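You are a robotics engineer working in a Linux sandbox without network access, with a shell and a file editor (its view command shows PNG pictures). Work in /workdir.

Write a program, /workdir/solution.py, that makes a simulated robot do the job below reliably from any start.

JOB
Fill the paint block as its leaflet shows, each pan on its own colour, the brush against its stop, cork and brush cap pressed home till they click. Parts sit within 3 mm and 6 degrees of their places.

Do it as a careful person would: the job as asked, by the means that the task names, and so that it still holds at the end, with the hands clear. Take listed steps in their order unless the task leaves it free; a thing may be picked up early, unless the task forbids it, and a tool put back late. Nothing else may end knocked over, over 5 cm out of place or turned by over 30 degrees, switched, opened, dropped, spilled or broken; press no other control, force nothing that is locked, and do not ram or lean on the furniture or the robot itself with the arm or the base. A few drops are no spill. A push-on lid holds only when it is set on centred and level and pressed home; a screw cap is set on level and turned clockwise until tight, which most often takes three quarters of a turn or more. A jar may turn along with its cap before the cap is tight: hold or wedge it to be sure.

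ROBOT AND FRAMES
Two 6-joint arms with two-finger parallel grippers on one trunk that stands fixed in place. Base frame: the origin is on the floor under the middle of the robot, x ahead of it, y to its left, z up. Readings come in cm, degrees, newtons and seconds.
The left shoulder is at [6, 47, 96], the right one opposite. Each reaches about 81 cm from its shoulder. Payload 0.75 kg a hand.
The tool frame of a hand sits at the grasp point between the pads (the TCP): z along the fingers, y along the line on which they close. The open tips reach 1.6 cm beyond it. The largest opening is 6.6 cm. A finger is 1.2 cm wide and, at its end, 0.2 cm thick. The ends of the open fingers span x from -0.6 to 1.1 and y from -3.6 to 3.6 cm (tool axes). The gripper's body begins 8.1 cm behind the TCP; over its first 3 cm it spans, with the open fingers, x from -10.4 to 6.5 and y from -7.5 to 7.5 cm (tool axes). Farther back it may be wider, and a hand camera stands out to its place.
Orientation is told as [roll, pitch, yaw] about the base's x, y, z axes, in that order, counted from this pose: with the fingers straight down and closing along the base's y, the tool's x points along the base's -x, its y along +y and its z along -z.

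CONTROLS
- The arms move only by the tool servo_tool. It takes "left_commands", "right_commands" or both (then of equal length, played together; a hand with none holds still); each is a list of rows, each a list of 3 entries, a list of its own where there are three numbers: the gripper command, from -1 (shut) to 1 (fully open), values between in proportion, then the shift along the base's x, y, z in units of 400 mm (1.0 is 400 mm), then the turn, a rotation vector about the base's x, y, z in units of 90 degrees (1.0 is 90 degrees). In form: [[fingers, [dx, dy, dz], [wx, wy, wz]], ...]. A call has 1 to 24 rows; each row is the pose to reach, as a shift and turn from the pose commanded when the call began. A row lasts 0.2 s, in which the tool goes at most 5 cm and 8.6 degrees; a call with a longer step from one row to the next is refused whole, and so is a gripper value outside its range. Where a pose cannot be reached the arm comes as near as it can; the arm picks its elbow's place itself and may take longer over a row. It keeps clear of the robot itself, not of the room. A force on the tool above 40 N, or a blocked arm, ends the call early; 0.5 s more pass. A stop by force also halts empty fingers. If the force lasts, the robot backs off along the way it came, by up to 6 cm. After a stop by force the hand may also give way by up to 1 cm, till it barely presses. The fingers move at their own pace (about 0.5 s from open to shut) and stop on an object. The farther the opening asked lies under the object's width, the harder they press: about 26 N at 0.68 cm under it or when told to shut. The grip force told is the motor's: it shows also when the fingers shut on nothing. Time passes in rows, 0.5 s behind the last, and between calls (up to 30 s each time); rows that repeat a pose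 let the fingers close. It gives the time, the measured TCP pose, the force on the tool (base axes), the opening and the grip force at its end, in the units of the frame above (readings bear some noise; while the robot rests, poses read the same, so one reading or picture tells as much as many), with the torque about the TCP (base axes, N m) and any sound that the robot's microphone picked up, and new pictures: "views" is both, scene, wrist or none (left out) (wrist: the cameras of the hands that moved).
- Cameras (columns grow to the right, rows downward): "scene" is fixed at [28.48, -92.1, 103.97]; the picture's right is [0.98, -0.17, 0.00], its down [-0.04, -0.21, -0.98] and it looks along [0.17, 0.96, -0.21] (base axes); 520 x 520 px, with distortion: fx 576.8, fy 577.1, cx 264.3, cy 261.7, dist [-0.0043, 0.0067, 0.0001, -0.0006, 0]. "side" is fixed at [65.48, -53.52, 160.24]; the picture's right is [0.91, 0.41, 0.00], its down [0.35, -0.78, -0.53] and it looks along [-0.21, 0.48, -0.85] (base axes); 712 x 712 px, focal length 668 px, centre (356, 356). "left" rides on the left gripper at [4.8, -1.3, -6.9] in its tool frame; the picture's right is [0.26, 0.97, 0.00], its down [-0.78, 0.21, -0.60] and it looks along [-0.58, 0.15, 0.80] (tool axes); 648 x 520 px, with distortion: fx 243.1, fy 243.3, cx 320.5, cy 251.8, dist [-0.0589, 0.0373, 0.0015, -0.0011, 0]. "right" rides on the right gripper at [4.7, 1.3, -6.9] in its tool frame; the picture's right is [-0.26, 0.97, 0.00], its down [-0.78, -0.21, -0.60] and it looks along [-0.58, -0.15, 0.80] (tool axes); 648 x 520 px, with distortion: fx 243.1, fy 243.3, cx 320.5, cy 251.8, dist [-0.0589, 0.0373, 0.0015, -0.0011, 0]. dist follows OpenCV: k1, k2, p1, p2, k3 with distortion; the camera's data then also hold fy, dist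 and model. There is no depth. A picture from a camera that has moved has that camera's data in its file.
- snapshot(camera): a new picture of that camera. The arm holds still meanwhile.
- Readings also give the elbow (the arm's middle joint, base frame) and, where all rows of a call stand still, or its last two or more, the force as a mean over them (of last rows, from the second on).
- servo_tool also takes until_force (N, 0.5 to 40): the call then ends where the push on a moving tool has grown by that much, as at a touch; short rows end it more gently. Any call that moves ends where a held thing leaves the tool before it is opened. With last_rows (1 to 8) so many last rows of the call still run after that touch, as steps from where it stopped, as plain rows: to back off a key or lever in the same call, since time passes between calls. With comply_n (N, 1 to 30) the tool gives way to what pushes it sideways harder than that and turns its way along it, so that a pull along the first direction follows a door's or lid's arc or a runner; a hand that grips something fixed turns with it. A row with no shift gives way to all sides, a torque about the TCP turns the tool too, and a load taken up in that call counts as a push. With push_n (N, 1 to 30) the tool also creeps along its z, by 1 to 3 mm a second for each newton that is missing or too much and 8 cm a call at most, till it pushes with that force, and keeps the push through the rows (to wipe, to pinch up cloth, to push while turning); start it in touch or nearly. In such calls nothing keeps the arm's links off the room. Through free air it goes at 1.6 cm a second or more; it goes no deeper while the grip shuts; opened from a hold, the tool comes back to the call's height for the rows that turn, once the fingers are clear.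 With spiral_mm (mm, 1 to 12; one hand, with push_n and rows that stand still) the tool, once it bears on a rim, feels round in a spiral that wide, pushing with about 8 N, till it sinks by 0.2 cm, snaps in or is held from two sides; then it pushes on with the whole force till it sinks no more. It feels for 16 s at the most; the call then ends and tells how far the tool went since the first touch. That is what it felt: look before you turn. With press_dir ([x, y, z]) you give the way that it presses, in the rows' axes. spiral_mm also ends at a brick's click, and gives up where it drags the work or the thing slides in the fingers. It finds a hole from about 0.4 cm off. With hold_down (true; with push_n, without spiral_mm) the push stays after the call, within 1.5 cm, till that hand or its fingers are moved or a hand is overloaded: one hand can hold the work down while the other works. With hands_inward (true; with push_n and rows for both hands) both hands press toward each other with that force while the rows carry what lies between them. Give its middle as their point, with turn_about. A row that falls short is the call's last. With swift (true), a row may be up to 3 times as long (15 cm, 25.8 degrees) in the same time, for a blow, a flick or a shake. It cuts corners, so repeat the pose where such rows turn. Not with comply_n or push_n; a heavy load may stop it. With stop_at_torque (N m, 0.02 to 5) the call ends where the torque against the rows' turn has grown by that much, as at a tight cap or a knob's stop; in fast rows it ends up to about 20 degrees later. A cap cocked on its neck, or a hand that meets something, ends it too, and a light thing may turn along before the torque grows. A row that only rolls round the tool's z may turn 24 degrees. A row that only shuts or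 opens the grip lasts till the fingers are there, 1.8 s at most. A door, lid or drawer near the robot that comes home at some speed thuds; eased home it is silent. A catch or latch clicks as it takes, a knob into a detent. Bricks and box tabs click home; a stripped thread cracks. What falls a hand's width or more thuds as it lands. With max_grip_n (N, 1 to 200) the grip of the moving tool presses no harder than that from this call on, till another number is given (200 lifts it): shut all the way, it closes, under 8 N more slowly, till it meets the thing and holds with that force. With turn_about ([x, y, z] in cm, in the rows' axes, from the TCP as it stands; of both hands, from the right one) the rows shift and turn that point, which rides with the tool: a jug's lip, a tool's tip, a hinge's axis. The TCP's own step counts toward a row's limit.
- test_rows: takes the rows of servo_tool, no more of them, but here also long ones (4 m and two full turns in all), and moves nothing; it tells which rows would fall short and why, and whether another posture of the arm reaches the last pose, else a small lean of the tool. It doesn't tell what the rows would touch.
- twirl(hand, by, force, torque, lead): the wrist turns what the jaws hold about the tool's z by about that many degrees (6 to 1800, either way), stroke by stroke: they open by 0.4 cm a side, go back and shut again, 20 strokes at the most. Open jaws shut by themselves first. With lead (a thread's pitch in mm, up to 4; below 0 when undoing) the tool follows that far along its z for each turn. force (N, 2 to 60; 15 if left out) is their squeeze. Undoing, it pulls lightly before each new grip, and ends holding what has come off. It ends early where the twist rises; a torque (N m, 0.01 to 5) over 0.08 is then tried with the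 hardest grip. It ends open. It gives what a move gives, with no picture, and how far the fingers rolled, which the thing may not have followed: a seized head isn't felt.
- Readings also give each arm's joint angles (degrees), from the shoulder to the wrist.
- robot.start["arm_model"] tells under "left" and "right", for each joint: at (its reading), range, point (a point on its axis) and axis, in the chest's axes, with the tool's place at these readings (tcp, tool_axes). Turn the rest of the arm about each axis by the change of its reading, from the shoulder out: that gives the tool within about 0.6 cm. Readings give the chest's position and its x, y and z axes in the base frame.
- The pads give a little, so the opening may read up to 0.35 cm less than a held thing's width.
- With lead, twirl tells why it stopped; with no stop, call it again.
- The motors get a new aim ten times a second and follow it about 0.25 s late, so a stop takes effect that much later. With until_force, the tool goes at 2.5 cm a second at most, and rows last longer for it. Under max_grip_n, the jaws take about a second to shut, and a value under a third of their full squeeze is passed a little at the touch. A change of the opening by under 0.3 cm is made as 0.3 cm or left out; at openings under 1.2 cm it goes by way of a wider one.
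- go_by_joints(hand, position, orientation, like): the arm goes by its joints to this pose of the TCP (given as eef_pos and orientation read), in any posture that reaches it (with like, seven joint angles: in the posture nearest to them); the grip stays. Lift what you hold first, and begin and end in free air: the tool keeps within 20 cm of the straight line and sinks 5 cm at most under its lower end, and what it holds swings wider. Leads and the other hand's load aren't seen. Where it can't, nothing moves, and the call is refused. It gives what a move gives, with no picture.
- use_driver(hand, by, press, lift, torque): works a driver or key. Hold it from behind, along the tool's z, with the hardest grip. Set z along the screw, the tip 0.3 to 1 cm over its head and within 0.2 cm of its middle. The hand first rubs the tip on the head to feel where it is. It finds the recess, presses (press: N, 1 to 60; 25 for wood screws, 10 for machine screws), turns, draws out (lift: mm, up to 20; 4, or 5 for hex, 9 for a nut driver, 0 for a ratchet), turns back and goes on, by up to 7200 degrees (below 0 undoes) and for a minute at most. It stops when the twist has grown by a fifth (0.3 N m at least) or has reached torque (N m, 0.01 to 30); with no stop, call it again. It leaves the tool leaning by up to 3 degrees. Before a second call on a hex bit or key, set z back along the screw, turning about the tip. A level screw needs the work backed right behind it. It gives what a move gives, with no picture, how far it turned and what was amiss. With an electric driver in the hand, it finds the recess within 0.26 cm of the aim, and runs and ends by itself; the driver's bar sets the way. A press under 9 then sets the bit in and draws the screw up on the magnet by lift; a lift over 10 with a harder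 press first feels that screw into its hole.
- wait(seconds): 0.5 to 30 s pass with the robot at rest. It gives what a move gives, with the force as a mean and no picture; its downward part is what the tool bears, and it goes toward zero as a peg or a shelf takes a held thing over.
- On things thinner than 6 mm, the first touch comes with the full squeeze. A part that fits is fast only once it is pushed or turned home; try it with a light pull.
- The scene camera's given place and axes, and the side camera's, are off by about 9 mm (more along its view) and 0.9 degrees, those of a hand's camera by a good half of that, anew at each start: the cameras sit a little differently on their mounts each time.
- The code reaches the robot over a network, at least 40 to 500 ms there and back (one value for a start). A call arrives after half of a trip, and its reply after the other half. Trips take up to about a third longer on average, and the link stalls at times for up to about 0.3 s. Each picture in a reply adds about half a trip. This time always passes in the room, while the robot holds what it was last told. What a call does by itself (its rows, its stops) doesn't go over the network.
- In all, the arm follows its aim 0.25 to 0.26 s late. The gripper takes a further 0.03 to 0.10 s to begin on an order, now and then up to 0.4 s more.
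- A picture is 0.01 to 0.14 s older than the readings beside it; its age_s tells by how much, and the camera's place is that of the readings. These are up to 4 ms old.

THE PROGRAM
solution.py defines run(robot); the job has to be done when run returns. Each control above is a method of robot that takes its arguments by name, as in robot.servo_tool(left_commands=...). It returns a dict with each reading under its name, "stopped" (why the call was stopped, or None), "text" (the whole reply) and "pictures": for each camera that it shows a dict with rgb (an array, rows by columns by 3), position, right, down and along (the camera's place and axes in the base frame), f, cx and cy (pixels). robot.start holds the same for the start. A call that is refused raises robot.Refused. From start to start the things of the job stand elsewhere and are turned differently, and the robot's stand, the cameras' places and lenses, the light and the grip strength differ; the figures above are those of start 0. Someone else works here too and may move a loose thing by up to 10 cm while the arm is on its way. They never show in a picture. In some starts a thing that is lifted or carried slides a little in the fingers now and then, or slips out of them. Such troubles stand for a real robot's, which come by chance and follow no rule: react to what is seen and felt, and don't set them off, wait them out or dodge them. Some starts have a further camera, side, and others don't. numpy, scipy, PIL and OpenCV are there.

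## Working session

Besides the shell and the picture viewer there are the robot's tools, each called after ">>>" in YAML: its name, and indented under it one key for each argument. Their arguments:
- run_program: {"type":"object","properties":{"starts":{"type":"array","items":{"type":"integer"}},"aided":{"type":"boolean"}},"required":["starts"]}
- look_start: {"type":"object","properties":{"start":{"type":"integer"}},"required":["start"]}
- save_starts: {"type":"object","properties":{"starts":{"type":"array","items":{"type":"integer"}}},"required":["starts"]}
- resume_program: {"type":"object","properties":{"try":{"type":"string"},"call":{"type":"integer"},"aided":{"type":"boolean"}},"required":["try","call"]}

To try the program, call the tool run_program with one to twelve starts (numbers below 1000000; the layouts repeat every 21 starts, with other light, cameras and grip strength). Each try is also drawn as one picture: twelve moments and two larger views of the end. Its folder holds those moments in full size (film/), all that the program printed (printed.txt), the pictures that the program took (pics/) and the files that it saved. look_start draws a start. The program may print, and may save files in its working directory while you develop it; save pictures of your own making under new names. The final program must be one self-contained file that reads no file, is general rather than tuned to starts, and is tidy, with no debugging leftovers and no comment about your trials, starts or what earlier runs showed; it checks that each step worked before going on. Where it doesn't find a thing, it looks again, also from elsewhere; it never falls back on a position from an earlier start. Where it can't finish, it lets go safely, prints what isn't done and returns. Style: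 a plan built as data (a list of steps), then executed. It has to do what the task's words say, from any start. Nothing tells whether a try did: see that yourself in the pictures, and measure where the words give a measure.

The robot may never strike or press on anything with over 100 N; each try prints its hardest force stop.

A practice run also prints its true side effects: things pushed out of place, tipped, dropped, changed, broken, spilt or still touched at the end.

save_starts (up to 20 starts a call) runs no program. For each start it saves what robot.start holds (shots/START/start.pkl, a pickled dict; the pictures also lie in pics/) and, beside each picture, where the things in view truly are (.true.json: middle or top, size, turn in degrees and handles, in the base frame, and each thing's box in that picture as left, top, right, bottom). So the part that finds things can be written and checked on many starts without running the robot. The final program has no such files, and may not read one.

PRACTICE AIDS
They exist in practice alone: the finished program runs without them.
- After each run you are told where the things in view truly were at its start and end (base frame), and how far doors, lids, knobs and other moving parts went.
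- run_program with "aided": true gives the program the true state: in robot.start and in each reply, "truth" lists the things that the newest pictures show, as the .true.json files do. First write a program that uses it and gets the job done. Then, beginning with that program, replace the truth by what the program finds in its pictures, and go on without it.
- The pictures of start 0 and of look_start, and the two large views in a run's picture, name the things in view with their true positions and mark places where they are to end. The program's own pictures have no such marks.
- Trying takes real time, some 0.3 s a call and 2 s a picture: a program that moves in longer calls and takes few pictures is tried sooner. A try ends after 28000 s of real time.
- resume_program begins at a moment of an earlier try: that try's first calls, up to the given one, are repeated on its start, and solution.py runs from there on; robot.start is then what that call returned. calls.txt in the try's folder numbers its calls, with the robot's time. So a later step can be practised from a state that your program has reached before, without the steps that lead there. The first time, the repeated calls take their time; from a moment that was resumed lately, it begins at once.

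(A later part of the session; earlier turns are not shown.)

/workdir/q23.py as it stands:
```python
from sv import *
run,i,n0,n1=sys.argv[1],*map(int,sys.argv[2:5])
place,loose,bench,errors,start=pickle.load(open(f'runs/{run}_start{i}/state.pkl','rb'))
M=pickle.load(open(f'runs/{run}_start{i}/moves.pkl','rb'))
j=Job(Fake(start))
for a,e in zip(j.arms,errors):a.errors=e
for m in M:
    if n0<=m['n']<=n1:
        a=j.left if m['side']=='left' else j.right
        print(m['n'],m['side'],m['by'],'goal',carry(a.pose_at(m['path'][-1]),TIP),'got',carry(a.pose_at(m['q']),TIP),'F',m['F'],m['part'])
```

>>> run_program:
  starts: [71,83,84,85,86,87,88,89,90,91,92,93]

```text
start 71: the program ran to its end; ended at 633 s after 256 calls; force stops 0; side effects: none; picture: runs/025_start71/film.png
truly, at the start (base frame, cm): paint block middle [58.5, -10.2, 75.3], turned -84.0 degrees; yellow paint pan middle [48.1, 16.0, 74.8], turned -96.0 degrees; orange paint pan middle [65.9, 22.9, 74.8], turned 114.0 degrees; red paint pan middle [41.2, 6.1, 74.8], turned -13.0 degrees; pink paint pan middle [64.6, 5.5, 74.8], turned -111.0 degrees; purple paint pan middle [42.5, 24.6, 74.8], turned -145.0 degrees; blue paint pan middle [62.7, 16.0, 74.8], turned -95.0 degrees; green paint pan middle [54.9, 7.1, 74.8], turned 83.0 degrees; brown paint pan middle [40.6, 16.4, 74.8], turned -75.0 degrees; black paint pan middle [57.6, 22.4, 74.8], turned -109.0 degrees; teal water pot middle [57.6, -32.7, 76.1], turned -96.0 degrees; white mixing dish middle [41.5, -1.3, 74.9], turned 10.0 degrees; pocket brush middle [45.1, -16.2, 75.2], turned 6.0 degrees; cork stopper middle [64.8, -39.9, 75.1], turned -114.0 degrees; brass brush cap middle [44.5, -30.6, 74.6], turned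 0.0 degrees; pine needle quill middle [35.8, 44.3, 75.2], turned 0.0 degrees
truly, at the end (base frame, cm): paint block middle [45.8, 2.6, 75.3], turned -85.0 degrees; yellow paint pan middle [50.8, 10.3, 75.7], turned -80.0 degrees; orange paint pan middle [51.2, 5.9, 75.7], turned 94.0 degrees; red paint pan middle [51.6, 1.5, 75.7], turned -11.0 degrees; pink paint pan middle [46.5, 9.9, 75.7], turned -108.0 degrees; purple paint pan middle [46.8, 5.5, 75.7], turned -159.0 degrees; blue paint pan middle [47.2, 1.1, 75.7], turned -114.0 degrees; green paint pan middle [42.1, 9.5, 75.7], turned 85.0 degrees; brown paint pan middle [42.5, 5.2, 75.7], turned -73.0 degrees; black paint pan middle [42.8, 0.8, 75.7], turned -136.0 degrees; teal water pot middle [51.4, -3.5, 77.0], turned -68.0 degrees; white mixing dish middle [44.8, -4.0, 75.8], turned 4.0 degrees; pocket brush middle [39.1, 2.3, 76.2], turned 5.0 degrees; cork stopper middle [51.4, -3.5, 79.3], turned -78.0 degrees; brass brush cap middle [39.5, -2.5, 76.2], turned 5.0 degrees; iris leaf quill middle [28.2, 44.3, 75.2], turned 0.0 degrees
the paint block is filled

start 83: the program ran to its end; ended at 646 s after 250 calls; force stops 0; side effects: none; picture: runs/025_start83/film.png
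truly, at the start (base frame, cm): paint block middle [56.2, -7.0, 75.3], turned -90.0 degrees; yellow paint pan middle [45.0, 9.4, 74.8], turned -75.0 degrees; orange paint pan middle [57.6, 20.0, 74.8], turned -93.0 degrees; red paint pan middle [37.6, -7.1, 74.8], turned -178.0 degrees; pink paint pan middle [62.2, 9.8, 74.8], turned -109.0 degrees; purple paint pan middle [44.5, 20.5, 74.8], turned 137.0 degrees; blue paint pan middle [63.8, 17.8, 74.8], turned -129.0 degrees; green paint pan middle [56.0, 9.0, 74.8], turned 164.0 degrees; brown paint pan middle [42.2, 3.3, 74.8], turned -102.0 degrees; black paint pan middle [47.5, 14.9, 74.8], turned -118.0 degrees; teal water pot middle [66.1, -38.3, 76.1], turned -123.0 degrees; white mixing dish middle [60.7, -27.6, 74.9], turned 40.0 degrees; pocket brush middle [40.2, -21.0, 75.2], turned -11.0 degrees; cork stopper middle [40.6, -33.6, 75.1], turned 60.0 degrees; brass brush cap middle [50.4, -38.0, 74.6], turned -146.0 degrees; brush rest middle [40.6, -19.5, 74.6], turned -101.0 degrees
truly, at the end (base frame, cm): paint block middle [46.2, 1.0, 75.3], turned -91.0 degrees; yellow paint pan middle [52.0, 8.1, 75.7], turned -72.0 degrees; orange paint pan middle [51.8, 3.7, 75.7], turned -108.0 degrees; red paint pan middle [51.7, -0.7, 75.7], turned -172.0 degrees; pink paint pan middle [47.6, 8.1, 75.7], turned -119.0 degrees; purple paint pan middle [47.5, 3.7, 75.7], turned 125.0 degrees; blue paint pan middle [47.4, -0.6, 75.7], turned -151.0 degrees; green paint pan middle [43.2, 8.3, 75.7], turned 155.0 degrees; brown paint pan middle [43.1, 3.8, 75.7], turned -102.0 degrees; black paint pan middle [43.0, -0.5, 75.7], turned -132.0 degrees; teal water pot middle [51.0, -5.7, 77.0], turned -88.0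 degrees; white mixing dish middle [44.4, -5.6, 75.8], turned 78.0 degrees; pocket brush middle [39.5, 1.4, 76.2], turned -2.0 degrees; cork stopper middle [51.0, -5.7, 79.3], turned 81.0 degrees; brass brush cap middle [39.3, -3.4, 76.2], turned 178.0 degrees; iris leaf quill middle [28.2, 44.3, 75.2], turned 0.0 degrees
the paint block is filled

start 84: the program ran to its end; ended at 706 s after 266 calls; force stops 0; side effects: none; picture: runs/025_start84/film.png
truly, at the start (base frame, cm): paint block middle [55.0, -7.1, 75.3], turned -98.0 degrees; yellow paint pan middle [53.0, 24.3, 74.8], turned 145.0 degrees; orange paint pan middle [52.5, 17.6, 74.8], turned -84.0 degrees; red paint pan middle [39.5, -6.5, 74.8], turned 55.0 degrees; pink paint pan middle [62.1, 12.1, 74.8], turned -113.0 degrees; purple paint pan middle [40.6, 25.5, 74.8], turned -78.0 degrees; blue paint pan middle [60.5, 17.3, 74.8], turned 82.0 degrees; green paint pan middle [55.3, 8.4, 74.8], turned -90.0 degrees; brown paint pan middle [40.7, 12.9, 74.8], turned -21.0 degrees; black paint pan middle [42.4, 19.0, 74.8], turned -140.0 degrees; teal water pot middle [50.3, -43.4, 76.1], turned 66.0 degrees; white mixing dish middle [58.3, -32.1, 74.9], turned 167.0 degrees; pocket brush middle [40.9, -18.4, 75.2], turned -4.0 degrees; cork stopper middle [39.7, -30.3, 75.1], turned -80.0 degrees; brass brush cap middle [52.0, -22.1, 74.6], turned -27.0 degrees; brush rest middle [41.1, -16.9, 74.6], turned -94.0 degrees
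truly, at the end (base frame, cm): paint block middle [45.4, 2.5, 75.3], turned -100.0 degrees; yellow paint pan middle [52.2, 8.7, 75.7], turned 130.0 degrees; orange paint pan middle [51.4, 4.4, 75.7], turned -96.0 degrees; red paint pan middle [50.6, -0.1, 75.7], turned 35.0 degrees; pink paint pan middle [47.9, 9.4, 75.7], turned -123.0 degrees; purple paint pan middle [47.1, 5.1, 75.7], turned -93.0 degrees; blue paint pan middle [46.4, 0.8, 75.7], turned 64.0 degrees; green paint pan middle [43.5, 10.2, 75.7], turned -97.0 degrees; brown paint pan middle [42.8, 5.9, 75.7], turned -23.0 degrees; black paint pan middle [42.1, 1.6, 75.7], turned -155.0 degrees; teal water pot middle [49.2, -4.9, 77.0], turned 105.0 degrees; white mixing dish middle [42.7, -3.7, 75.8], turned -143.0 degrees; pocket brush middle [38.8, 4.1, 76.2], turned -10.0 degrees; cork stopper middle [49.2, -4.9, 79.3], turned -62.0 degrees; brass brush cap middle [38.0, -0.7, 76.2], turned 170.0 degrees; iris leaf quill middle [28.2, 44.3, 75.2], turned 0.0 degrees
seat the dish: the right arm stopped: stopped in row 7 (right hand): the held thing left the tool; the commanded pose is now the measured one
lead the cap over the bristles: the right arm stopped: stopped in row 6 (right hand): the held thing left the tool; the commanded pose is now the measured one
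the paint block is filled

start 85: the program ran to its end; ended at 611 s after 217 calls; force stops 0; side effects: none; picture: runs/025_start85/film.png
truly, at the start (base frame, cm): paint block middle [56.9, 0.4, 75.3], turned -91.0 degrees; yellow paint pan middle [55.4, 24.9, 74.8], turned 116.0 degrees; orange paint pan middle [58.1, 34.0, 74.8], turned -97.0 degrees; red paint pan middle [49.6, 23.9, 74.8], turned 52.0 degrees; pink paint pan middle [60.8, 17.4, 74.8], turned -88.0 degrees; purple paint pan middle [41.8, 34.5, 74.8], turned 74.0 degrees; blue paint pan middle [67.2, 28.4, 74.8], turned -102.0 degrees; green paint pan middle [39.3, 9.0, 74.8], turned -91.0 degrees; brown paint pan middle [43.4, 15.4, 74.8], turned 12.0 degrees; black paint pan middle [46.9, 32.5, 74.8], turned -91.0 degrees; teal water pot middle [63.7, -16.7, 76.1], turned 148.0 degrees; white mixing dish middle [68.2, -27.1, 74.9], turned -29.0 degrees; pocket brush middle [42.3, -16.7, 75.2], turned -14.0 degrees; cork stopper middle [43.3, -28.5, 75.1], turned 99.0 degrees; brass brush cap middle [51.5, -15.1, 74.6], turned 65.0 degrees; brush rest middle [42.7, -15.3, 74.6], turned -104.0 degrees
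truly, at the end (base frame, cm): paint block middle [45.8, 2.3, 75.3], turned -91.0 degrees; yellow paint pan middle [51.4, 9.5, 75.7], turned 100.0 degrees; orange paint pan middle [51.3, 5.1, 75.7], turned -125.0 degrees; red paint pan middle [51.3, 0.7, 75.7], turned 34.0 degrees; pink paint pan middle [47.0, 9.5, 75.7], turned -103.0 degrees; purple paint pan middle [46.9, 5.1, 75.7], turned 47.0 degrees; blue paint pan middle [46.9, 0.7, 75.7], turned -134.0 degrees; green paint pan middle [42.6, 9.6, 75.7], turned -89.0 degrees; brown paint pan middle [42.5, 5.1, 75.7], turned 33.0 degrees; black paint pan middle [42.5, 0.7, 75.7], turned -113.0 degrees; teal water pot middle [50.7, -4.4, 77.0], turned 164.0 degrees; white mixing dish middle [44.1, -4.3, 75.8], turned -9.0 degrees; pocket brush middle [39.0, 2.7, 76.2], turned -1.0 degrees; cork stopper middle [50.7, -4.4, 79.3], turned 117.0 degrees; brass brush cap middle [39.0, -2.2, 76.2], turned 179.0 degrees; raw ink stick middle [44.7, -49.5, 74.6], turned -95.0 degrees
the paint block is filled

start 86: the program ran to its end; ended at 623 s after 246 calls; force stops 0; side effects: none; picture: runs/025_start86/film.png
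truly, at the start (base frame, cm): paint block middle [54.9, 2.8, 75.3], turned -97.0 degrees; yellow paint pan middle [64.8, 24.3, 74.8], turned -123.0 degrees; orange paint pan middle [58.7, 31.1, 74.8], turned -81.0 degrees; red paint pan middle [59.4, 16.9, 74.8], turned -11.0 degrees; pink paint pan middle [64.6, 17.5, 74.8], turned -90.0 degrees; purple paint pan middle [40.1, 30.2, 74.8], turned -93.0 degrees; blue paint pan middle [53.2, 27.2, 74.8], turned -100.0 degrees; green paint pan middle [52.2, 17.9, 74.8], turned -171.0 degrees; brown paint pan middle [39.8, 14.4, 74.8], turned -54.0 degrees; black paint pan middle [40.6, 21.2, 74.8], turned 78.0 degrees; teal water pot middle [41.2, 4.5, 76.1], turned -1.0 degrees; white mixing dish middle [54.1, -17.1, 74.9], turned -109.0 degrees; pocket brush middle [45.2, -17.3, 75.2], turned 28.0 degrees; cork stopper middle [60.9, -28.6, 75.1], turned 19.0 degrees; brass brush cap middle [43.7, -28.1, 74.6], turned -133.0 degrees; brush rest middle [44.6, -16.0, 74.6], turned -62.0 degrees
truly, at the end (base frame, cm): paint block middle [46.0, 4.3, 75.3], turned -98.0 degrees; yellow paint pan middle [52.6, 10.7, 75.7], turned -138.0 degrees; orange paint pan middle [51.9, 6.3, 75.7], turned -107.0 degrees; red paint pan middle [51.3, 2.0, 75.7], turned -27.0 degrees; pink paint pan middle [48.1, 11.3, 75.7], turned -104.0 degrees; purple paint pan middle [47.6, 7.0, 75.7], turned -110.0 degrees; blue paint pan middle [46.9, 2.6, 75.7], turned -125.0 degrees; green paint pan middle [43.8, 12.0, 75.7], turned 178.0 degrees; brown paint pan middle [43.3, 7.6, 75.7], turned -57.0 degrees; black paint pan middle [42.6, 3.2, 75.7], turned 65.0 degrees; teal water pot middle [50.0, -2.9, 77.0], turned 14.0 degrees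; white mixing dish middle [43.5, -1.9, 75.8], turned -81.0 degrees; pocket brush middle [39.4, 5.5, 76.2], turned -8.0 degrees; cork stopper middle [50.0, -2.9, 79.3], turned 45.0 degrees; brass brush cap middle [38.7, 0.7, 76.2], turned 172.0 degrees; iris leaf quill middle [28.2, 54.4, 75.2], turned 0.0 degrees
draw the block near: the right arm stopped: stopped in row 6 (right hand): the held thing left the tool; the commanded pose is now the measured one
the paint block is filled

start 87: the program ran to its end; ended at 513 s after 163 calls; force stops 0; side effects: none; picture: runs/025_start87/film.png
truly, at the start (base frame, cm): paint block middle [58.6, 0.6, 75.3], turned -89.0 degrees; yellow paint pan middle [59.8, 15.7, 74.8], turned -81.0 degrees; orange paint pan middle [70.7, 32.8, 74.8], turned 2.0 degrees; red paint pan middle [46.3, 17.6, 74.8], turned -179.0 degrees; pink paint pan middle [64.5, 24.1, 74.8], turned -60.0 degrees; purple paint pan middle [51.2, 26.4, 74.8], turned -25.0 degrees; blue paint pan middle [45.9, 27.1, 74.8], turned -108.0 degrees; green paint pan middle [44.9, 11.4, 74.8], turned -71.0 degrees; brown paint pan middle [41.1, 22.2, 74.8], turned 85.0 degrees; black paint pan middle [51.2, 35.9, 74.8], turned 8.0 degrees; teal water pot middle [43.3, 4.9, 76.1], turned 142.0 degrees; white mixing dish middle [47.4, -30.8, 74.9], turned 108.0 degrees; pocket brush middle [42.0, -18.1, 75.2], turned 12.0 degrees; cork stopper middle [61.5, -31.4, 75.1], turned 61.0 degrees; brass brush cap middle [57.1, -16.9, 74.6], turned -35.0 degrees; brush rest middle [41.7, -16.7, 74.6], turned -78.0 degrees
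truly, at the end (base frame, cm): paint block middle [55.0, -3.8, 75.3], turned -89.0 degrees; yellow paint pan middle [59.8, 15.7, 74.8], turned -81.0 degrees; orange paint pan middle [70.7, 32.8, 74.8], turned 2.0 degrees; red paint pan middle [46.3, 17.6, 74.8], turned -179.0 degrees; pink paint pan middle [64.5, 24.1, 74.8], turned -60.0 degrees; purple paint pan middle [51.2, 26.4, 74.8], turned -25.0 degrees; blue paint pan middle [45.9, 27.1, 74.8], turned -108.0 degrees; green paint pan middle [51.6, 18.8, 74.8], turned -50.0 degrees; brown paint pan middle [41.1, 22.2, 74.8], turned 85.0 degrees; black paint pan middle [51.2, 35.9, 74.8], turned 8.0 degrees; teal water pot middle [48.5, -18.9, 76.0], turned -179.0 degrees; white mixing dish middle [47.4, -30.8, 74.9], turned 108.0 degrees; pocket brush middle [42.0, -18.1, 75.2], turned 12.0 degrees; cork stopper middle [61.5, -31.4, 75.1], turned 61.0 degrees; brass brush cap middle [57.1, -16.9, 74.6], turned -35.0 degrees; flax quill middle [32.2, 54.3, 75.2], turned 180.0 degrees
draw the block near: not in sight: pot
draw the block near: not in sight: pot
draw the block near: not in sight: pot
draw the block near: not in sight: pot
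draw the block near: not in sight: pot
draw the block near: not in sight: pot
not done: draw the block near; seat the red pan; seat the orange pan; seat the yellow pan; seat the blue pan; seat the purple pan; seat the pink pan; seat the black pan; seat the brown pan; seat the green pan; seat the dish; seat the pot; cork the pot; lay the brush against its stop; lead the cap over the bristles; press the cap home; see that the capped brush lies against its stop; check the filled block

start 88: the program ran to its end; ended at 602 s after 229 calls; force stops 0; side effects: none; picture: runs/025_start88/film.png
truly, at the start (base frame, cm): paint block middle [58.5, 3.7, 75.3], turned -87.0 degrees; yellow paint pan middle [63.5, 23.6, 74.8], turned 157.0 degrees; orange paint pan middle [62.1, 31.2, 74.8], turned -144.0 degrees; red paint pan middle [43.9, 15.6, 74.8], turned -120.0 degrees; pink paint pan middle [63.4, 18.0, 74.8], turned -171.0 degrees; purple paint pan middle [46.9, 21.5, 74.8], turned -95.0 degrees; blue paint pan middle [57.8, 24.5, 74.8], turned -110.0 degrees; green paint pan middle [52.1, 20.0, 74.8], turned -77.0 degrees; brown paint pan middle [44.7, 34.6, 74.8], turned -112.0 degrees; black paint pan middle [44.9, 26.9, 74.8], turned -88.0 degrees; teal water pot middle [59.5, -13.2, 76.1], turned -162.0 degrees; white mixing dish middle [43.0, 0.8, 74.9], turned 124.0 degrees; pocket brush middle [49.3, -14.7, 75.2], turned 25.0 degrees; cork stopper middle [63.8, -23.6, 75.1], turned -171.0 degrees; brass brush cap middle [40.6, -27.3, 74.6], turned 156.0 degrees; brush rest middle [48.7, -13.3, 74.6], turned -65.0 degrees
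truly, at the end (base frame, cm): paint block middle [45.5, 4.6, 75.3], turned -87.0 degrees; yellow paint pan middle [50.7, 12.1, 75.7], turned 140.0 degrees; orange paint pan middle [50.9, 7.7, 75.7], turned -171.0 degrees; red paint pan middle [51.2, 3.3, 75.7], turned -126.0 degrees; pink paint pan middle [46.3, 11.9, 75.7], turned 174.0 degrees; purple paint pan middle [46.6, 7.6, 75.7], turned -108.0 degrees; blue paint pan middle [46.8, 3.1, 75.7], turned -135.0 degrees; green paint pan middle [41.9, 11.7, 75.7], turned -83.0 degrees; brown paint pan middle [42.2, 7.3, 75.7], turned -143.0 degrees; black paint pan middle [42.4, 2.9, 75.7], turned -103.0 degrees; teal water pot middle [50.9, -1.7, 77.0], turned -149.0 degrees; white mixing dish middle [44.3, -2.0, 75.8], turned 93.0 degrees; pocket brush middle [38.8, 4.6, 76.2], turned 3.0 degrees; cork stopper middle [50.9, -1.7, 79.3], turned -148.0 degrees; brass brush cap middle [39.0, -0.2, 76.2], turned 3.0 degrees; raw ink stick middle [44.7, -49.5, 74.6], turned -95.0 degrees
the paint block is filled

start 89: the program ran to its end; ended at 796 s after 267 calls; force stops 0; side effects: none; picture: runs/025_start89/film.png
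truly, at the start (base frame, cm): paint block middle [59.5, -2.5, 75.3], turned -89.0 degrees; yellow paint pan middle [59.3, 22.0, 74.8], turned -91.0 degrees; orange paint pan middle [72.4, 27.2, 74.8], turned -58.0 degrees; red paint pan middle [41.8, -1.6, 74.8], turned -8.0 degrees; pink paint pan middle [61.0, 13.3, 74.8], turned -91.0 degrees; purple paint pan middle [40.5, 23.2, 74.8], turned 104.0 degrees; blue paint pan middle [53.2, 19.7, 74.8], turned -150.0 degrees; green paint pan middle [53.6, 11.5, 74.8], turned -94.0 degrees; brown paint pan middle [43.1, 8.4, 74.8], turned -127.0 degrees; black paint pan middle [49.1, 29.0, 74.8], turned 35.0 degrees; teal water pot middle [41.5, -9.5, 76.1], turned -144.0 degrees; white mixing dish middle [54.6, -39.8, 74.9], turned -52.0 degrees; pocket brush middle [56.4, -27.8, 75.2], turned -2.0 degrees; cork stopper middle [71.5, -29.3, 75.1], turned -162.0 degrees; brass brush cap middle [44.5, -32.2, 74.6], turned -47.0 degrees; brush rest middle [56.6, -26.4, 74.6], turned -92.0 degrees
truly, at the end (base frame, cm): paint block middle [45.9, -1.0, 75.3], turned -90.0 degrees; yellow paint pan middle [51.5, 6.2, 75.7], turned -109.0 degrees; orange paint pan middle [51.5, 1.7, 75.7], turned -89.0 degrees; red paint pan middle [51.4, -2.7, 75.7], turned -18.0 degrees; pink paint pan middle [47.1, 6.1, 75.7], turned -107.0 degrees; purple paint pan middle [47.1, 1.7, 75.7], turned 89.0 degrees; blue paint pan middle [47.0, -2.7, 75.7], turned -173.0 degrees; green paint pan middle [42.7, 6.1, 75.7], turned -77.0 degrees; brown paint pan middle [42.6, 1.8, 75.7], turned -133.0 degrees; black paint pan middle [42.6, -2.7, 75.7], turned 2.0 degrees; teal water pot middle [50.8, -7.7, 77.0], turned -150.0 degrees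; white mixing dish middle [44.2, -7.7, 75.8], turned -5.0 degrees; pocket brush middle [39.2, -0.7, 76.2], turned -1.0 degrees; cork stopper middle [50.8, -7.7, 79.3], turned -135.0 degrees; brass brush cap middle [39.1, -5.5, 76.2], turned -1.0 degrees; flax quill middle [32.2, 49.3, 75.2], turned 180.0 degrees
lay the brush against its stop: the brush doesn't lie against its stop
lead the cap over the bristles: the cap is not between the fingers
the paint block is filled

start 90: the program ran to its end; ended at 639 s after 236 calls; force stops 0; side effects: none; picture: runs/025_start90/film.png
truly, at the start (base frame, cm): paint block middle [57.5, -6.6, 75.3], turned -92.0 degrees; yellow paint pan middle [50.8, 16.2, 74.8], turned -64.0 degrees; orange paint pan middle [58.6, 23.5, 74.8], turned -120.0 degrees; red paint pan middle [45.3, 15.8, 74.8], turned -175.0 degrees; pink paint pan middle [60.4, 7.5, 74.8], turned -96.0 degrees; purple paint pan middle [45.6, 25.5, 74.8], turned -51.0 degrees; blue paint pan middle [63.7, 17.2, 74.8], turned -69.0 degrees; green paint pan middle [42.7, 5.9, 74.8], turned -99.0 degrees; brown paint pan middle [37.7, 16.5, 74.8], turned -75.0 degrees; black paint pan middle [53.0, 24.6, 74.8], turned -21.0 degrees; teal water pot middle [66.2, -36.6, 76.1], turned -1.0 degrees; white mixing dish middle [40.7, -10.6, 74.9], turned 5.0 degrees; pocket brush middle [41.1, -23.1, 75.2], turned 9.0 degrees; cork stopper middle [53.8, -24.4, 75.1], turned 29.0 degrees; brass brush cap middle [46.1, -33.2, 74.6], turned -140.0 degrees; brush rest middle [40.9, -21.7, 74.6], turned -81.0 degrees
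truly, at the end (base frame, cm): paint block middle [45.6, 1.6, 75.3], turned -93.0 degrees; yellow paint pan middle [51.5, 8.5, 75.7], turned -79.0 degrees; orange paint pan middle [51.3, 4.1, 75.7], turned -140.0 degrees; red paint pan middle [51.0, -0.3, 75.7], turned -164.0 degrees; pink paint pan middle [47.2, 8.6, 75.7], turned -103.0 degrees; purple paint pan middle [46.9, 4.3, 75.7], turned -69.0 degrees; blue paint pan middle [46.6, 0.0, 75.7], turned -91.0 degrees; green paint pan middle [42.7, 9.0, 75.7], turned -96.0 degrees; brown paint pan middle [42.5, 4.6, 75.7], turned -80.0 degrees; black paint pan middle [42.3, 0.2, 75.7], turned -48.0 degrees; teal water pot middle [50.2, -5.3, 77.0], turned 34.0 degrees; white mixing dish middle [43.6, -4.9, 75.8], turned -4.0 degrees; pocket brush middle [38.9, 2.2, 76.2], turned -3.0 degrees; cork stopper middle [50.2, -5.3, 79.3], turned 45.0 degrees; brass brush cap middle [38.6, -2.6, 76.2], turned -3.0 degrees; iris leaf quill middle [28.2, 44.4, 75.2], turned 0.0 degrees
the paint block is filled

start 91: the program ran to its end; ended at 646 s after 257 calls; force stops 0; side effects: none; picture: runs/025_start91/film.png
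truly, at the start (base frame, cm): paint block middle [58.7, -8.3, 75.3], turned -88.0 degrees; yellow paint pan middle [54.1, 14.6, 74.8], turned 52.0 degrees; orange paint pan middle [64.6, 18.4, 74.8], turned -153.0 degrees; red paint pan middle [38.7, 7.5, 74.8], turned -99.0 degrees; pink paint pan middle [58.3, 7.7, 74.8], turned -97.0 degrees; purple paint pan middle [42.4, 25.3, 74.8], turned -36.0 degrees; blue paint pan middle [65.3, 12.3, 74.8], turned -145.0 degrees; green paint pan middle [49.3, 5.8, 74.8], turned 170.0 degrees; brown paint pan middle [41.3, 15.2, 74.8], turned 133.0 degrees; black paint pan middle [46.7, 17.2, 74.8], turned -108.0 degrees; teal water pot middle [45.3, -16.0, 76.1], turned -71.0 degrees; white mixing dish middle [42.2, -4.2, 74.9], turned 63.0 degrees; pocket brush middle [41.1, -26.3, 75.2], turned 16.0 degrees; cork stopper middle [53.8, -42.1, 75.1], turned 69.0 degrees; brass brush cap middle [52.4, -29.2, 74.6], turned -10.0 degrees; brush rest middle [40.7, -24.9, 74.6], turned -74.0 degrees
truly, at the end (base frame, cm): paint block middle [45.9, 1.6, 75.3], turned -91.0 degrees; yellow paint pan middle [51.7, 8.8, 75.7], turned 44.0 degrees; orange paint pan middle [51.6, 4.4, 75.7], turned -170.0 degrees; red paint pan middle [51.5, 0.0, 75.7], turned -115.0 degrees; pink paint pan middle [47.2, 8.8, 75.7], turned -105.0 degrees; purple paint pan middle [47.2, 4.4, 75.7], turned -32.0 degrees; blue paint pan middle [47.1, 0.0, 75.7], turned -165.0 degrees; green paint pan middle [42.9, 8.9, 75.7], turned 166.0 degrees; brown paint pan middle [42.8, 4.5, 75.7], turned 136.0 degrees; black paint pan middle [42.7, 0.1, 75.7], turned -125.0 degrees; teal water pot middle [50.8, -5.1, 77.0], turned -66.0 degrees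; white mixing dish middle [44.1, -4.9, 75.8], turned 70.0 degrees; pocket brush middle [39.2, 2.0, 76.2], turned -1.0 degrees; cork stopper middle [50.8, -5.1, 79.3], turned 106.0 degrees; brass brush cap middle [39.1, -2.8, 76.2], turned -1.0 degrees; iris leaf quill middle [28.2, 44.3, 75.2], turned 0.0 degrees
the paint block is filled

start 92: the program ran to its end; ended at 657 s after 256 calls; force stops 0; side effects: none; picture: runs/025_start92/film.png
truly, at the start (base frame, cm): paint block middle [58.5, -10.2, 75.3], turned -84.0 degrees; yellow paint pan middle [48.1, 16.0, 74.8], turned -96.0 degrees; orange paint pan middle [65.9, 22.9, 74.8], turned 114.0 degrees; red paint pan middle [41.2, 6.1, 74.8], turned -13.0 degrees; pink paint pan middle [64.6, 5.5, 74.8], turned -111.0 degrees; purple paint pan middle [42.5, 24.6, 74.8], turned -145.0 degrees; blue paint pan middle [62.7, 16.1, 74.8], turned -95.0 degrees; green paint pan middle [54.9, 7.1, 74.8], turned 83.0 degrees; brown paint pan middle [40.5, 16.4, 74.8], turned -75.0 degrees; black paint pan middle [57.6, 22.4, 74.8], turned -109.0 degrees; teal water pot middle [57.6, -32.7, 76.1], turned -96.0 degrees; white mixing dish middle [41.5, -1.3, 74.9], turned 10.0 degrees; pocket brush middle [45.1, -16.1, 75.2], turned 6.0 degrees; cork stopper middle [64.8, -39.9, 75.1], turned -114.0 degrees; brass brush cap middle [44.5, -30.6, 74.6], turned 0.0 degrees; brush rest middle [45.0, -14.6, 74.6], turned -84.0 degrees
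truly, at the end (base frame, cm): paint block middle [46.0, 2.4, 75.3], turned -85.0 degrees; yellow paint pan middle [50.9, 10.1, 75.7], turned -68.0 degrees; orange paint pan middle [51.4, 5.8, 75.7], turned 94.0 degrees; red paint pan middle [51.8, 1.4, 75.7], turned -10.0 degrees; pink paint pan middle [46.6, 9.7, 75.7], turned -107.0 degrees; purple paint pan middle [47.0, 5.3, 75.7], turned -158.0 degrees; blue paint pan middle [47.4, 1.0, 75.7], turned -114.0 degrees; green paint pan middle [42.2, 9.3, 75.7], turned 75.0 degrees; brown paint pan middle [42.6, 4.9, 75.7], turned -82.0 degrees; black paint pan middle [43.0, 0.5, 75.7], turned -135.0 degrees; teal water pot middle [51.6, -3.7, 77.0], turned -67.0 degrees; white mixing dish middle [45.1, -4.3, 75.8], turned 5.0 degrees; pocket brush middle [39.3, 2.1, 76.2], turned 5.0 degrees; cork stopper middle [51.6, -3.7, 79.3], turned -77.0 degrees; brass brush cap middle [39.7, -2.7, 76.2], turned 5.0 degrees; iris leaf quill middle [28.2, 44.4, 75.2], turned 0.0 degrees
the paint block is filled

start 93: the program ran to its end; ended at 631 s after 234 calls; force stops 0; side effects: none; picture: runs/025_start93/film.png
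truly, at the start (base frame, cm): paint block middle [55.3, -6.7, 75.3], turned -84.0 degrees; yellow paint pan middle [45.7, 15.7, 74.8], turned -101.0 degrees; orange paint pan middle [63.1, 20.5, 74.8], turned -41.0 degrees; red paint pan middle [39.5, 7.5, 74.8], turned -23.0 degrees; pink paint pan middle [57.4, 9.5, 74.8], turned 32.0 degrees; purple paint pan middle [39.7, 24.7, 74.8], turned -23.0 degrees; blue paint pan middle [54.4, 17.1, 74.8], turned -139.0 degrees; green paint pan middle [51.4, 10.7, 74.8], turned -115.0 degrees; brown paint pan middle [44.8, 10.4, 74.8], turned 117.0 degrees; black paint pan middle [46.2, 25.8, 74.8], turned -114.0 degrees; teal water pot middle [46.3, -37.0, 76.1], turned 27.0 degrees; white mixing dish middle [40.9, -15.0, 74.9], turned -83.0 degrees; pocket brush middle [42.3, -25.3, 75.2], turned -28.0 degrees; cork stopper middle [57.3, -27.7, 75.1], turned 106.0 degrees; brass brush cap middle [63.7, -25.9, 74.6], turned -136.0 degrees; pine needle quill middle [35.8, 44.3, 75.2], turned 0.0 degrees
truly, at the end (base frame, cm): paint block middle [46.2, -4.6, 75.3], turned -85.0 degrees; yellow paint pan middle [51.1, 3.0, 75.7], turned -107.0 degrees; orange paint pan middle [51.6, -1.3, 75.7], turned -62.0 degrees; red paint pan middle [51.9, -5.7, 75.7], turned -37.0 degrees; pink paint pan middle [46.8, 2.6, 75.7], turned 21.0 degrees; purple paint pan middle [47.2, -1.8, 75.7], turned -10.0 degrees; blue paint pan middle [47.6, -6.1, 75.7], turned -150.0 degrees; green paint pan middle [42.4, 2.2, 75.7], turned -118.0 degrees; brown paint pan middle [42.8, -2.2, 75.7], turned 106.0 degrees; black paint pan middle [43.2, -6.5, 75.7], turned -92.0 degrees; teal water pot middle [51.8, -10.7, 77.0], turned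 51.0 degrees; white mixing dish middle [45.3, -11.4, 75.8], turned -73.0 degrees; pocket brush middle [39.5, -5.0, 76.2], turned 5.0 degrees; cork stopper middle [51.8, -10.7, 79.3], turned 123.0 degrees; brass brush cap middle [40.0, -9.8, 76.2], turned -175.0 degrees; iris leaf quill middle [28.2, 44.3, 75.2], turned 0.0 degrees
the paint block is filled
```

```bash
cd /workdir; sed -n '/== draw the block/,$p' runs/025_start87/dev.txt | grep -v "== seat\|== look\|== cork" | cut -c1-200 | head -44; python q23.py 025 87 18 40 | cut -c1-170; grep -n "FOUND\|LOST" runs/025_start*/dev.txt | head
```

```text
[19] == draw the block near t 27
[19] route [[58.3, 0.6, -89.2], [58.3, 0.6, -89.2], [45.0, 4.0, -89.2]] ['green', 'pot']
[19] pick green left at [44.62 11.35 73.96] lean 9 swerve -10
[20]    block left 0.38/0.51 266 [ 0.78 -0.04 -0.01  0.62 -1.9   2.7 ]
[20]    sight green 1.00 0.99 [44.53 11.3  73.96] [-0.08 -0.04  0.   -0.02 -0.67  0.  ]
[23]    picked True 2.66 [-0.    0.   -0.07  0.03  0.28 -0.12]
[24]    block left 0.40/0.56 45 [ 0.97 -0.74  0.23 -0.67 -0.25 -0.9 ]
[24]    feel green 1.00 [ 0.13  0.01  0.01  0.12 -1.14  0.  ]
[27]    block left 0.27/0.27 93 [-0.09  0.73 -0.1   1.66  0.7   3.06]
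[27]    sight green 1.00 0.99 [51.3  18.71 73.97] [-0.02  0.05  0.01 -0.09 -0.4  -0.  ]
[27]    put down
[27] route [[58.3, 0.6, -89.2], [58.3, 0.6, -89.2], [45.0, 4.0, -89.2]] ['pot']
[27] pick pot right at [42.94  4.9  73.95] lean 15 swerve 0
[29]    block right 0.29/0.42 168 [ 1.23  0.03 -0.26 -1.72 -2.29  0.41]
[29]    sight pot 0.86 0.68 [43.16  4.86 73.86] [ 0.21 -0.03 -0.09  0.17  0.29 -0.  ]
[32]    picked True 3.89 [-0.07  0.   -0.12 -0.11 -0.2  -0.02]
[33]    block right 0.37/0.42 109 [ 1.16  0.45 -0.42  1.18 -4.    2.65]
[33]    feel pot 0.91 [ 0.09 -0.01  0.03 -0.06  0.07  0.  ]
[36]    block right 0.20/0.34 235 [ 1.31  0.57 -0.45 -0.84 -5.19 -1.36]
[36]    sight pot 0.06 0.00 [ 46.75 -13.89  74.06] [-1.7   0.19 -1.03 -0.38  0.56  0.  ]
[36]    LOST pot
[36]    recognise; still lost ['pot']
[36]    put down
[38]    recognise; still lost ['pot']
[42]    recognise; still lost ['pot']
[47]    recognise; still lost ['pot']
[51]    recognise; still lost ['pot']
[56]    recognise; still lost ['pot']
[56] TROUBLE not in sight: pot ['act', 'draw_block_near', 'find_lost']
[56] == make safe t 31
[57] block [ 58.29   0.6  -89.19] front 35.5 {'red': [46.0, 17.6], 'orange': [70.2, 32.7], 'yellow': [59.5, 15.7], 'blue': [45.5, 27.0], 'purple': [50.8, 26.3], 'pink': [64.3, 24.3], 'black': [50.8, 3
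[57] == draw the block near t 31
[59]    recognise; still lost ['pot']
[63]    recognise; still lost ['pot']
[68]    recognise; still lost ['pot']
[72]    recognise; still lost ['pot']
[77]    recognise; still lost ['pot']
[77] TROUBLE not in sight: pot ['act', 'draw_block_near', 'find_lost']
[77] == make safe t 33
[78] block [ 58.29   0.6  -89.19] front 35.5 {'red': [46.0, 17.6], 'orange': [70.2, 32.7], 'yellow': [59.5, 15.7], 'blue': [45.5, 27.0], 'purple': [50.8, 26.3], 'pink': [64.3, 24.3], 'black': [50.8, 3
[78] == draw the block near t 33
[80]    recognise; still lost ['pot']
[84]    recognise; still lost ['pot']
[89]    recognise; still lost ['pot']
18 left ['travel', 'view_from', 'look_over'] goal [55.46  4.89 86.48] got [55.51  4.92 86.54] F [6.9, -5.3, -0.6] None
19 left ['travel', 'pick', '_pick'] goal [44.62 11.35 78.01] got [44.65 11.43 78.08] F [2.4, -3.3, -2.6] None
20 left ['move', 'reach', 'descend'] goal [44.53 11.3  75.91] got [44.57 11.31 76.01] F [-0.2, -1.2, 1.2] None
21 left ['move', 'reach', 'descend'] goal [44.53 11.3  74.91] got [44.57 11.34 74.88] F [1.1, -0.2, 0.7] None
22 left ['grip', 'clasp', 'pick'] goal [44.57 11.34 74.88] got [44.61 11.36 74.84] F [0.5, -0.4, 4.6] None
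23 left ['travel', 'put_down', 'g'] goal [51.25 18.5  76.08] got [51.37 18.6  76.11] F [0.3, -0.1, 1.5] green
24 left ['move', 'put_down', 'g'] goal [51.16 18.55 74.77] got [51.23 18.71 74.83] F [-5.6, 2.9, 3.4] green
25 left ['grip', 'release', 'let_go'] goal [51.23 18.71 74.83] got [51.21 18.67 74.81] F [-2.5, 1.2, 0.7] None
26 left ['lift', 'let_go', 'put_down'] goal [51.21 18.67 77.41] got [51.13 18.68 77.24] F [-0.4, 0.4, -2.9] None
27 left ['travel', 'park', 'travel'] goal [30. 36. 92.] got [30.03 36.01 92.06] F [2.3, -1.4, 0.3] None
28 right ['travel', 'pick', '_pick'] goal [42.94  4.9  80.75] got [42.98  4.87 80.86] F [-3.6, -5.4, 0.2] None
29 right ['move', 'reach', 'descend'] goal [43.16  4.87 78.56] got [43.21  4.75 78.45] F [0.7, 0.8, 1.7] None
30 right ['move', 'reach', 'descend'] goal [43.16  4.87 74.96] got [43.18  4.68 74.85] F [-2.6, -3.7, 1.3] None
31 right ['grip', 'clasp', 'pick'] goal [43.18  4.68 74.85] got [43.22  4.79 74.83] F [-0.4, -1.0, 4.2] None
32 right ['travel', 'put_down', 'g'] goal [ 47.97 -14.27  78.37] got [ 47.95 -14.41  78.33] F [-1.0, 0.3, 0.8] pot
33 right ['move', 'put_down', 'g'] goal [ 47.9  -14.32  74.83] got [ 48.33 -14.16  76.02] F [-6.1, -3.7, 18.3] pot
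34 right ['grip', 'release', 'let_go'] goal [ 48.33 -14.16  76.02] got [ 48.2  -14.24  75.41] F [-2.6, -1.9, 10.4] None
35 right ['lift', 'let_go', 'put_down'] goal [ 48.2  -14.24  80.61] got [ 48.26 -14.21  80.62] F [1.0, 0.2, -2.9] None
36 right ['travel', 'view_from', 'pictures'] goal [ 45.74 -16.18  89.11] got [ 45.79 -16.1   89.2 ] F [4.0, 2.3, -1.6] None
37 right ['travel', 'view_from', 'pictures'] goal [ 45.04 -16.72  90.12] got [ 45.16 -16.81  90.17] F [-3.4, -3.4, -0.4] None
38 right ['travel', 'overview', 'pictures'] goal [ 39.  -36.   88.5] got [ 39.12 -35.96  88.61] F [2.2, 2.0, -0.2] None
39 right ['travel', 'overview', 'pictures'] goal [ 50.  -36.   88.5] got [ 50.03 -36.07  88.52] F [-2.4, -0.8, 0.2] None
40 right ['travel', 'overview', 'pictures'] goal [ 49.  -10.   88.5] got [48.94 -9.95 88.46] F [-2.7, -3.9, 0.1] None
runs/025_start84/dev.txt:51:[29]    LOST red
runs/025_start86/dev.txt:51:[31]    LOST pot
runs/025_start87/dev.txt:55:[36]    LOST pot
runs/025_start88/dev.txt:49:[29]    LOST dish
runs/025_start89/dev.txt:298:[228]    LOST cap
runs/025_start92/dev.txt:261:[218]    LOST cap
runs/025_start93/dev.txt:49:[30]    LOST red
```

```bash
cd /workdir && sed -n '/== lay the brush/,$p' runs/025_start89/dev.txt | grep -v "== seat\|== look\|== draw\|== cork" | cut -c1-200 | head -44
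```

```text
[192] == lay the brush against its stop t 36
[192] pick brush right at [ 56.13 -27.89  75.04] lean 15 swerve -112
[193]    block right 1.00/1.00 20 [ 0.04  0.83 -0.09 -0.11  0.08  0.12]
[193]    sight brush 0.84 0.80 [ 55.92 -28.13  75.46] [-0.21 -0.24  0.42 -1.29  0.03 -0.67]
[197]    picked True 1.19 [ 0.    0.    0.02 -0.2   0.05  0.1 ]
[199]    block right 0.75/0.95 153 [ 0.01 -0.01 -0.06  0.34 -0.33  0.06]
[199]    chi 37 True [ 45.09  -1.83 -89.3 ]
[199]    feel brush 0.75 [-0.12 -0.05 -0.04  0.    0.01  0.8 ]
[203]    guide swerve -144 [0.57 0.01 0.22] F[0 1 5] | [0.17 0.17 0.21] F[-5 -9  4] | [-0.05  0.26  0.17] F[ -6 -10   8]
[204]    press [('right', array([0., 0., 0.]), array([38.72, -1.02, 76.04]), [0.5, -0.3, -1.3])]
[206]    block right 0.79/0.98 189 [ 0.17  0.22 -0.05  0.31 -0.33 -0.73]
[206]    chi 32 True [ 45.24  -1.61 -90.06]
[206]    seated? brush 0.71 0.69 [ 0.14 -0.29  0.31  0.06 -0.    0.87]
[206]    inspect brush [0.29 0.14 0.31 0.   0.06 0.87]
[206] TROUBLE the brush doesn't lie against its stop ['act', 'lay']
[206] == make safe t 37
[207] block [ 45.24  -1.61 -90.06] front 35.5 {'cap': [44.1, -32.5], 'brush': [38.7, -1.6]} []
[207] == lay the brush against its stop t 37
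[207] pick brush right at [38.69 -1.6  76.49] lean 10 swerve -143
[208]    block right 0.87/1.00 189 [ 0.01  0.01 -0.05  0.37 -0.27  0.06]
[208]    chi 26 True [ 45.25  -1.61 -90.06]
[208]    seated? brush 0.75 0.72 [0.   0.03 0.   0.15 0.   0.04]
[211]    picked True 1.19 [ 0.08  0.   -0.08 -0.04  0.17  0.12]
[212]    block right 0.77/0.96 162 [ 0.03  0.04 -0.05  0.35 -0.19  0.03]
[212]    chi 28 True [ 45.28  -1.59 -90.09]
[212]    feel brush 0.64 [-0.12 -0.04 -0.1   0.   -0.41  0.96]
[216]    guide swerve -145 [ 0.56 -0.02  0.22] F[1 1 3] | [0.04 0.13 0.19] F[-6 -8  6] | [-0.21  0.19  0.17] F[-3 -7  5]
[217]    press [('right', array([0., 0., 0.]), array([38.83, -0.5 , 76.07]), [-2.2, -1.5, -0.4])]
[219]    block right 0.79/0.99 196 [ 0.16  0.12 -0.01  0.31 -0.27 -0.6 ]
[219]    seated? brush 0.84 0.78 [ 0.01 -0.05  0.16  0.02 -0.01  1.03]
[219]    inspect brush [ 0.05  0.02  0.16 -0.    0.02  1.03]
[219] == lead the cap over the bristles t 38
[221]    block right 0.88/0.88 25 [-0.36 -0.19 -0.09 -1.01 -0.97 -0.27]
[221]    sight cap 1.00 0.94 [ 43.87 -32.4   74.63] [-0.2   0.09 -0.02 -0.33 -0.31  0.03]
[221]    mouth False [93.84 87.09 48.33] [215.56 185.55 108.88] [ 43.87 -32.4   74.63] 133.8536662257281
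[221] pick cap right at [ 43.87 -32.4   74.63] lean 0 swerve -67
[223]    block right 0.00/0.00 0 [-0.99  1.01  0.    0.    0.    0.  ]
[223]    sight cap 0.97 0.94 [ 44.05 -32.55  74.66] [ 0.17 -0.15  0.04  0.51  0.49 -0.04]
[226] TROUBLE the cap is not between the fingers ['act', 'thread', 'fetch', '_pick', 'pick', 'clasp']
[226] == make safe t 38
[227] block [ 45.44  -1.48 -90.77] front 35.5 {'cap': [44.0, -32.5]} []
[227] == lay the brush against its stop t 38
[227] == lead the cap over the bristles t 38
[227] pick cap right at [ 44.05 -32.55  74.66] lean 0 swerve -67
```

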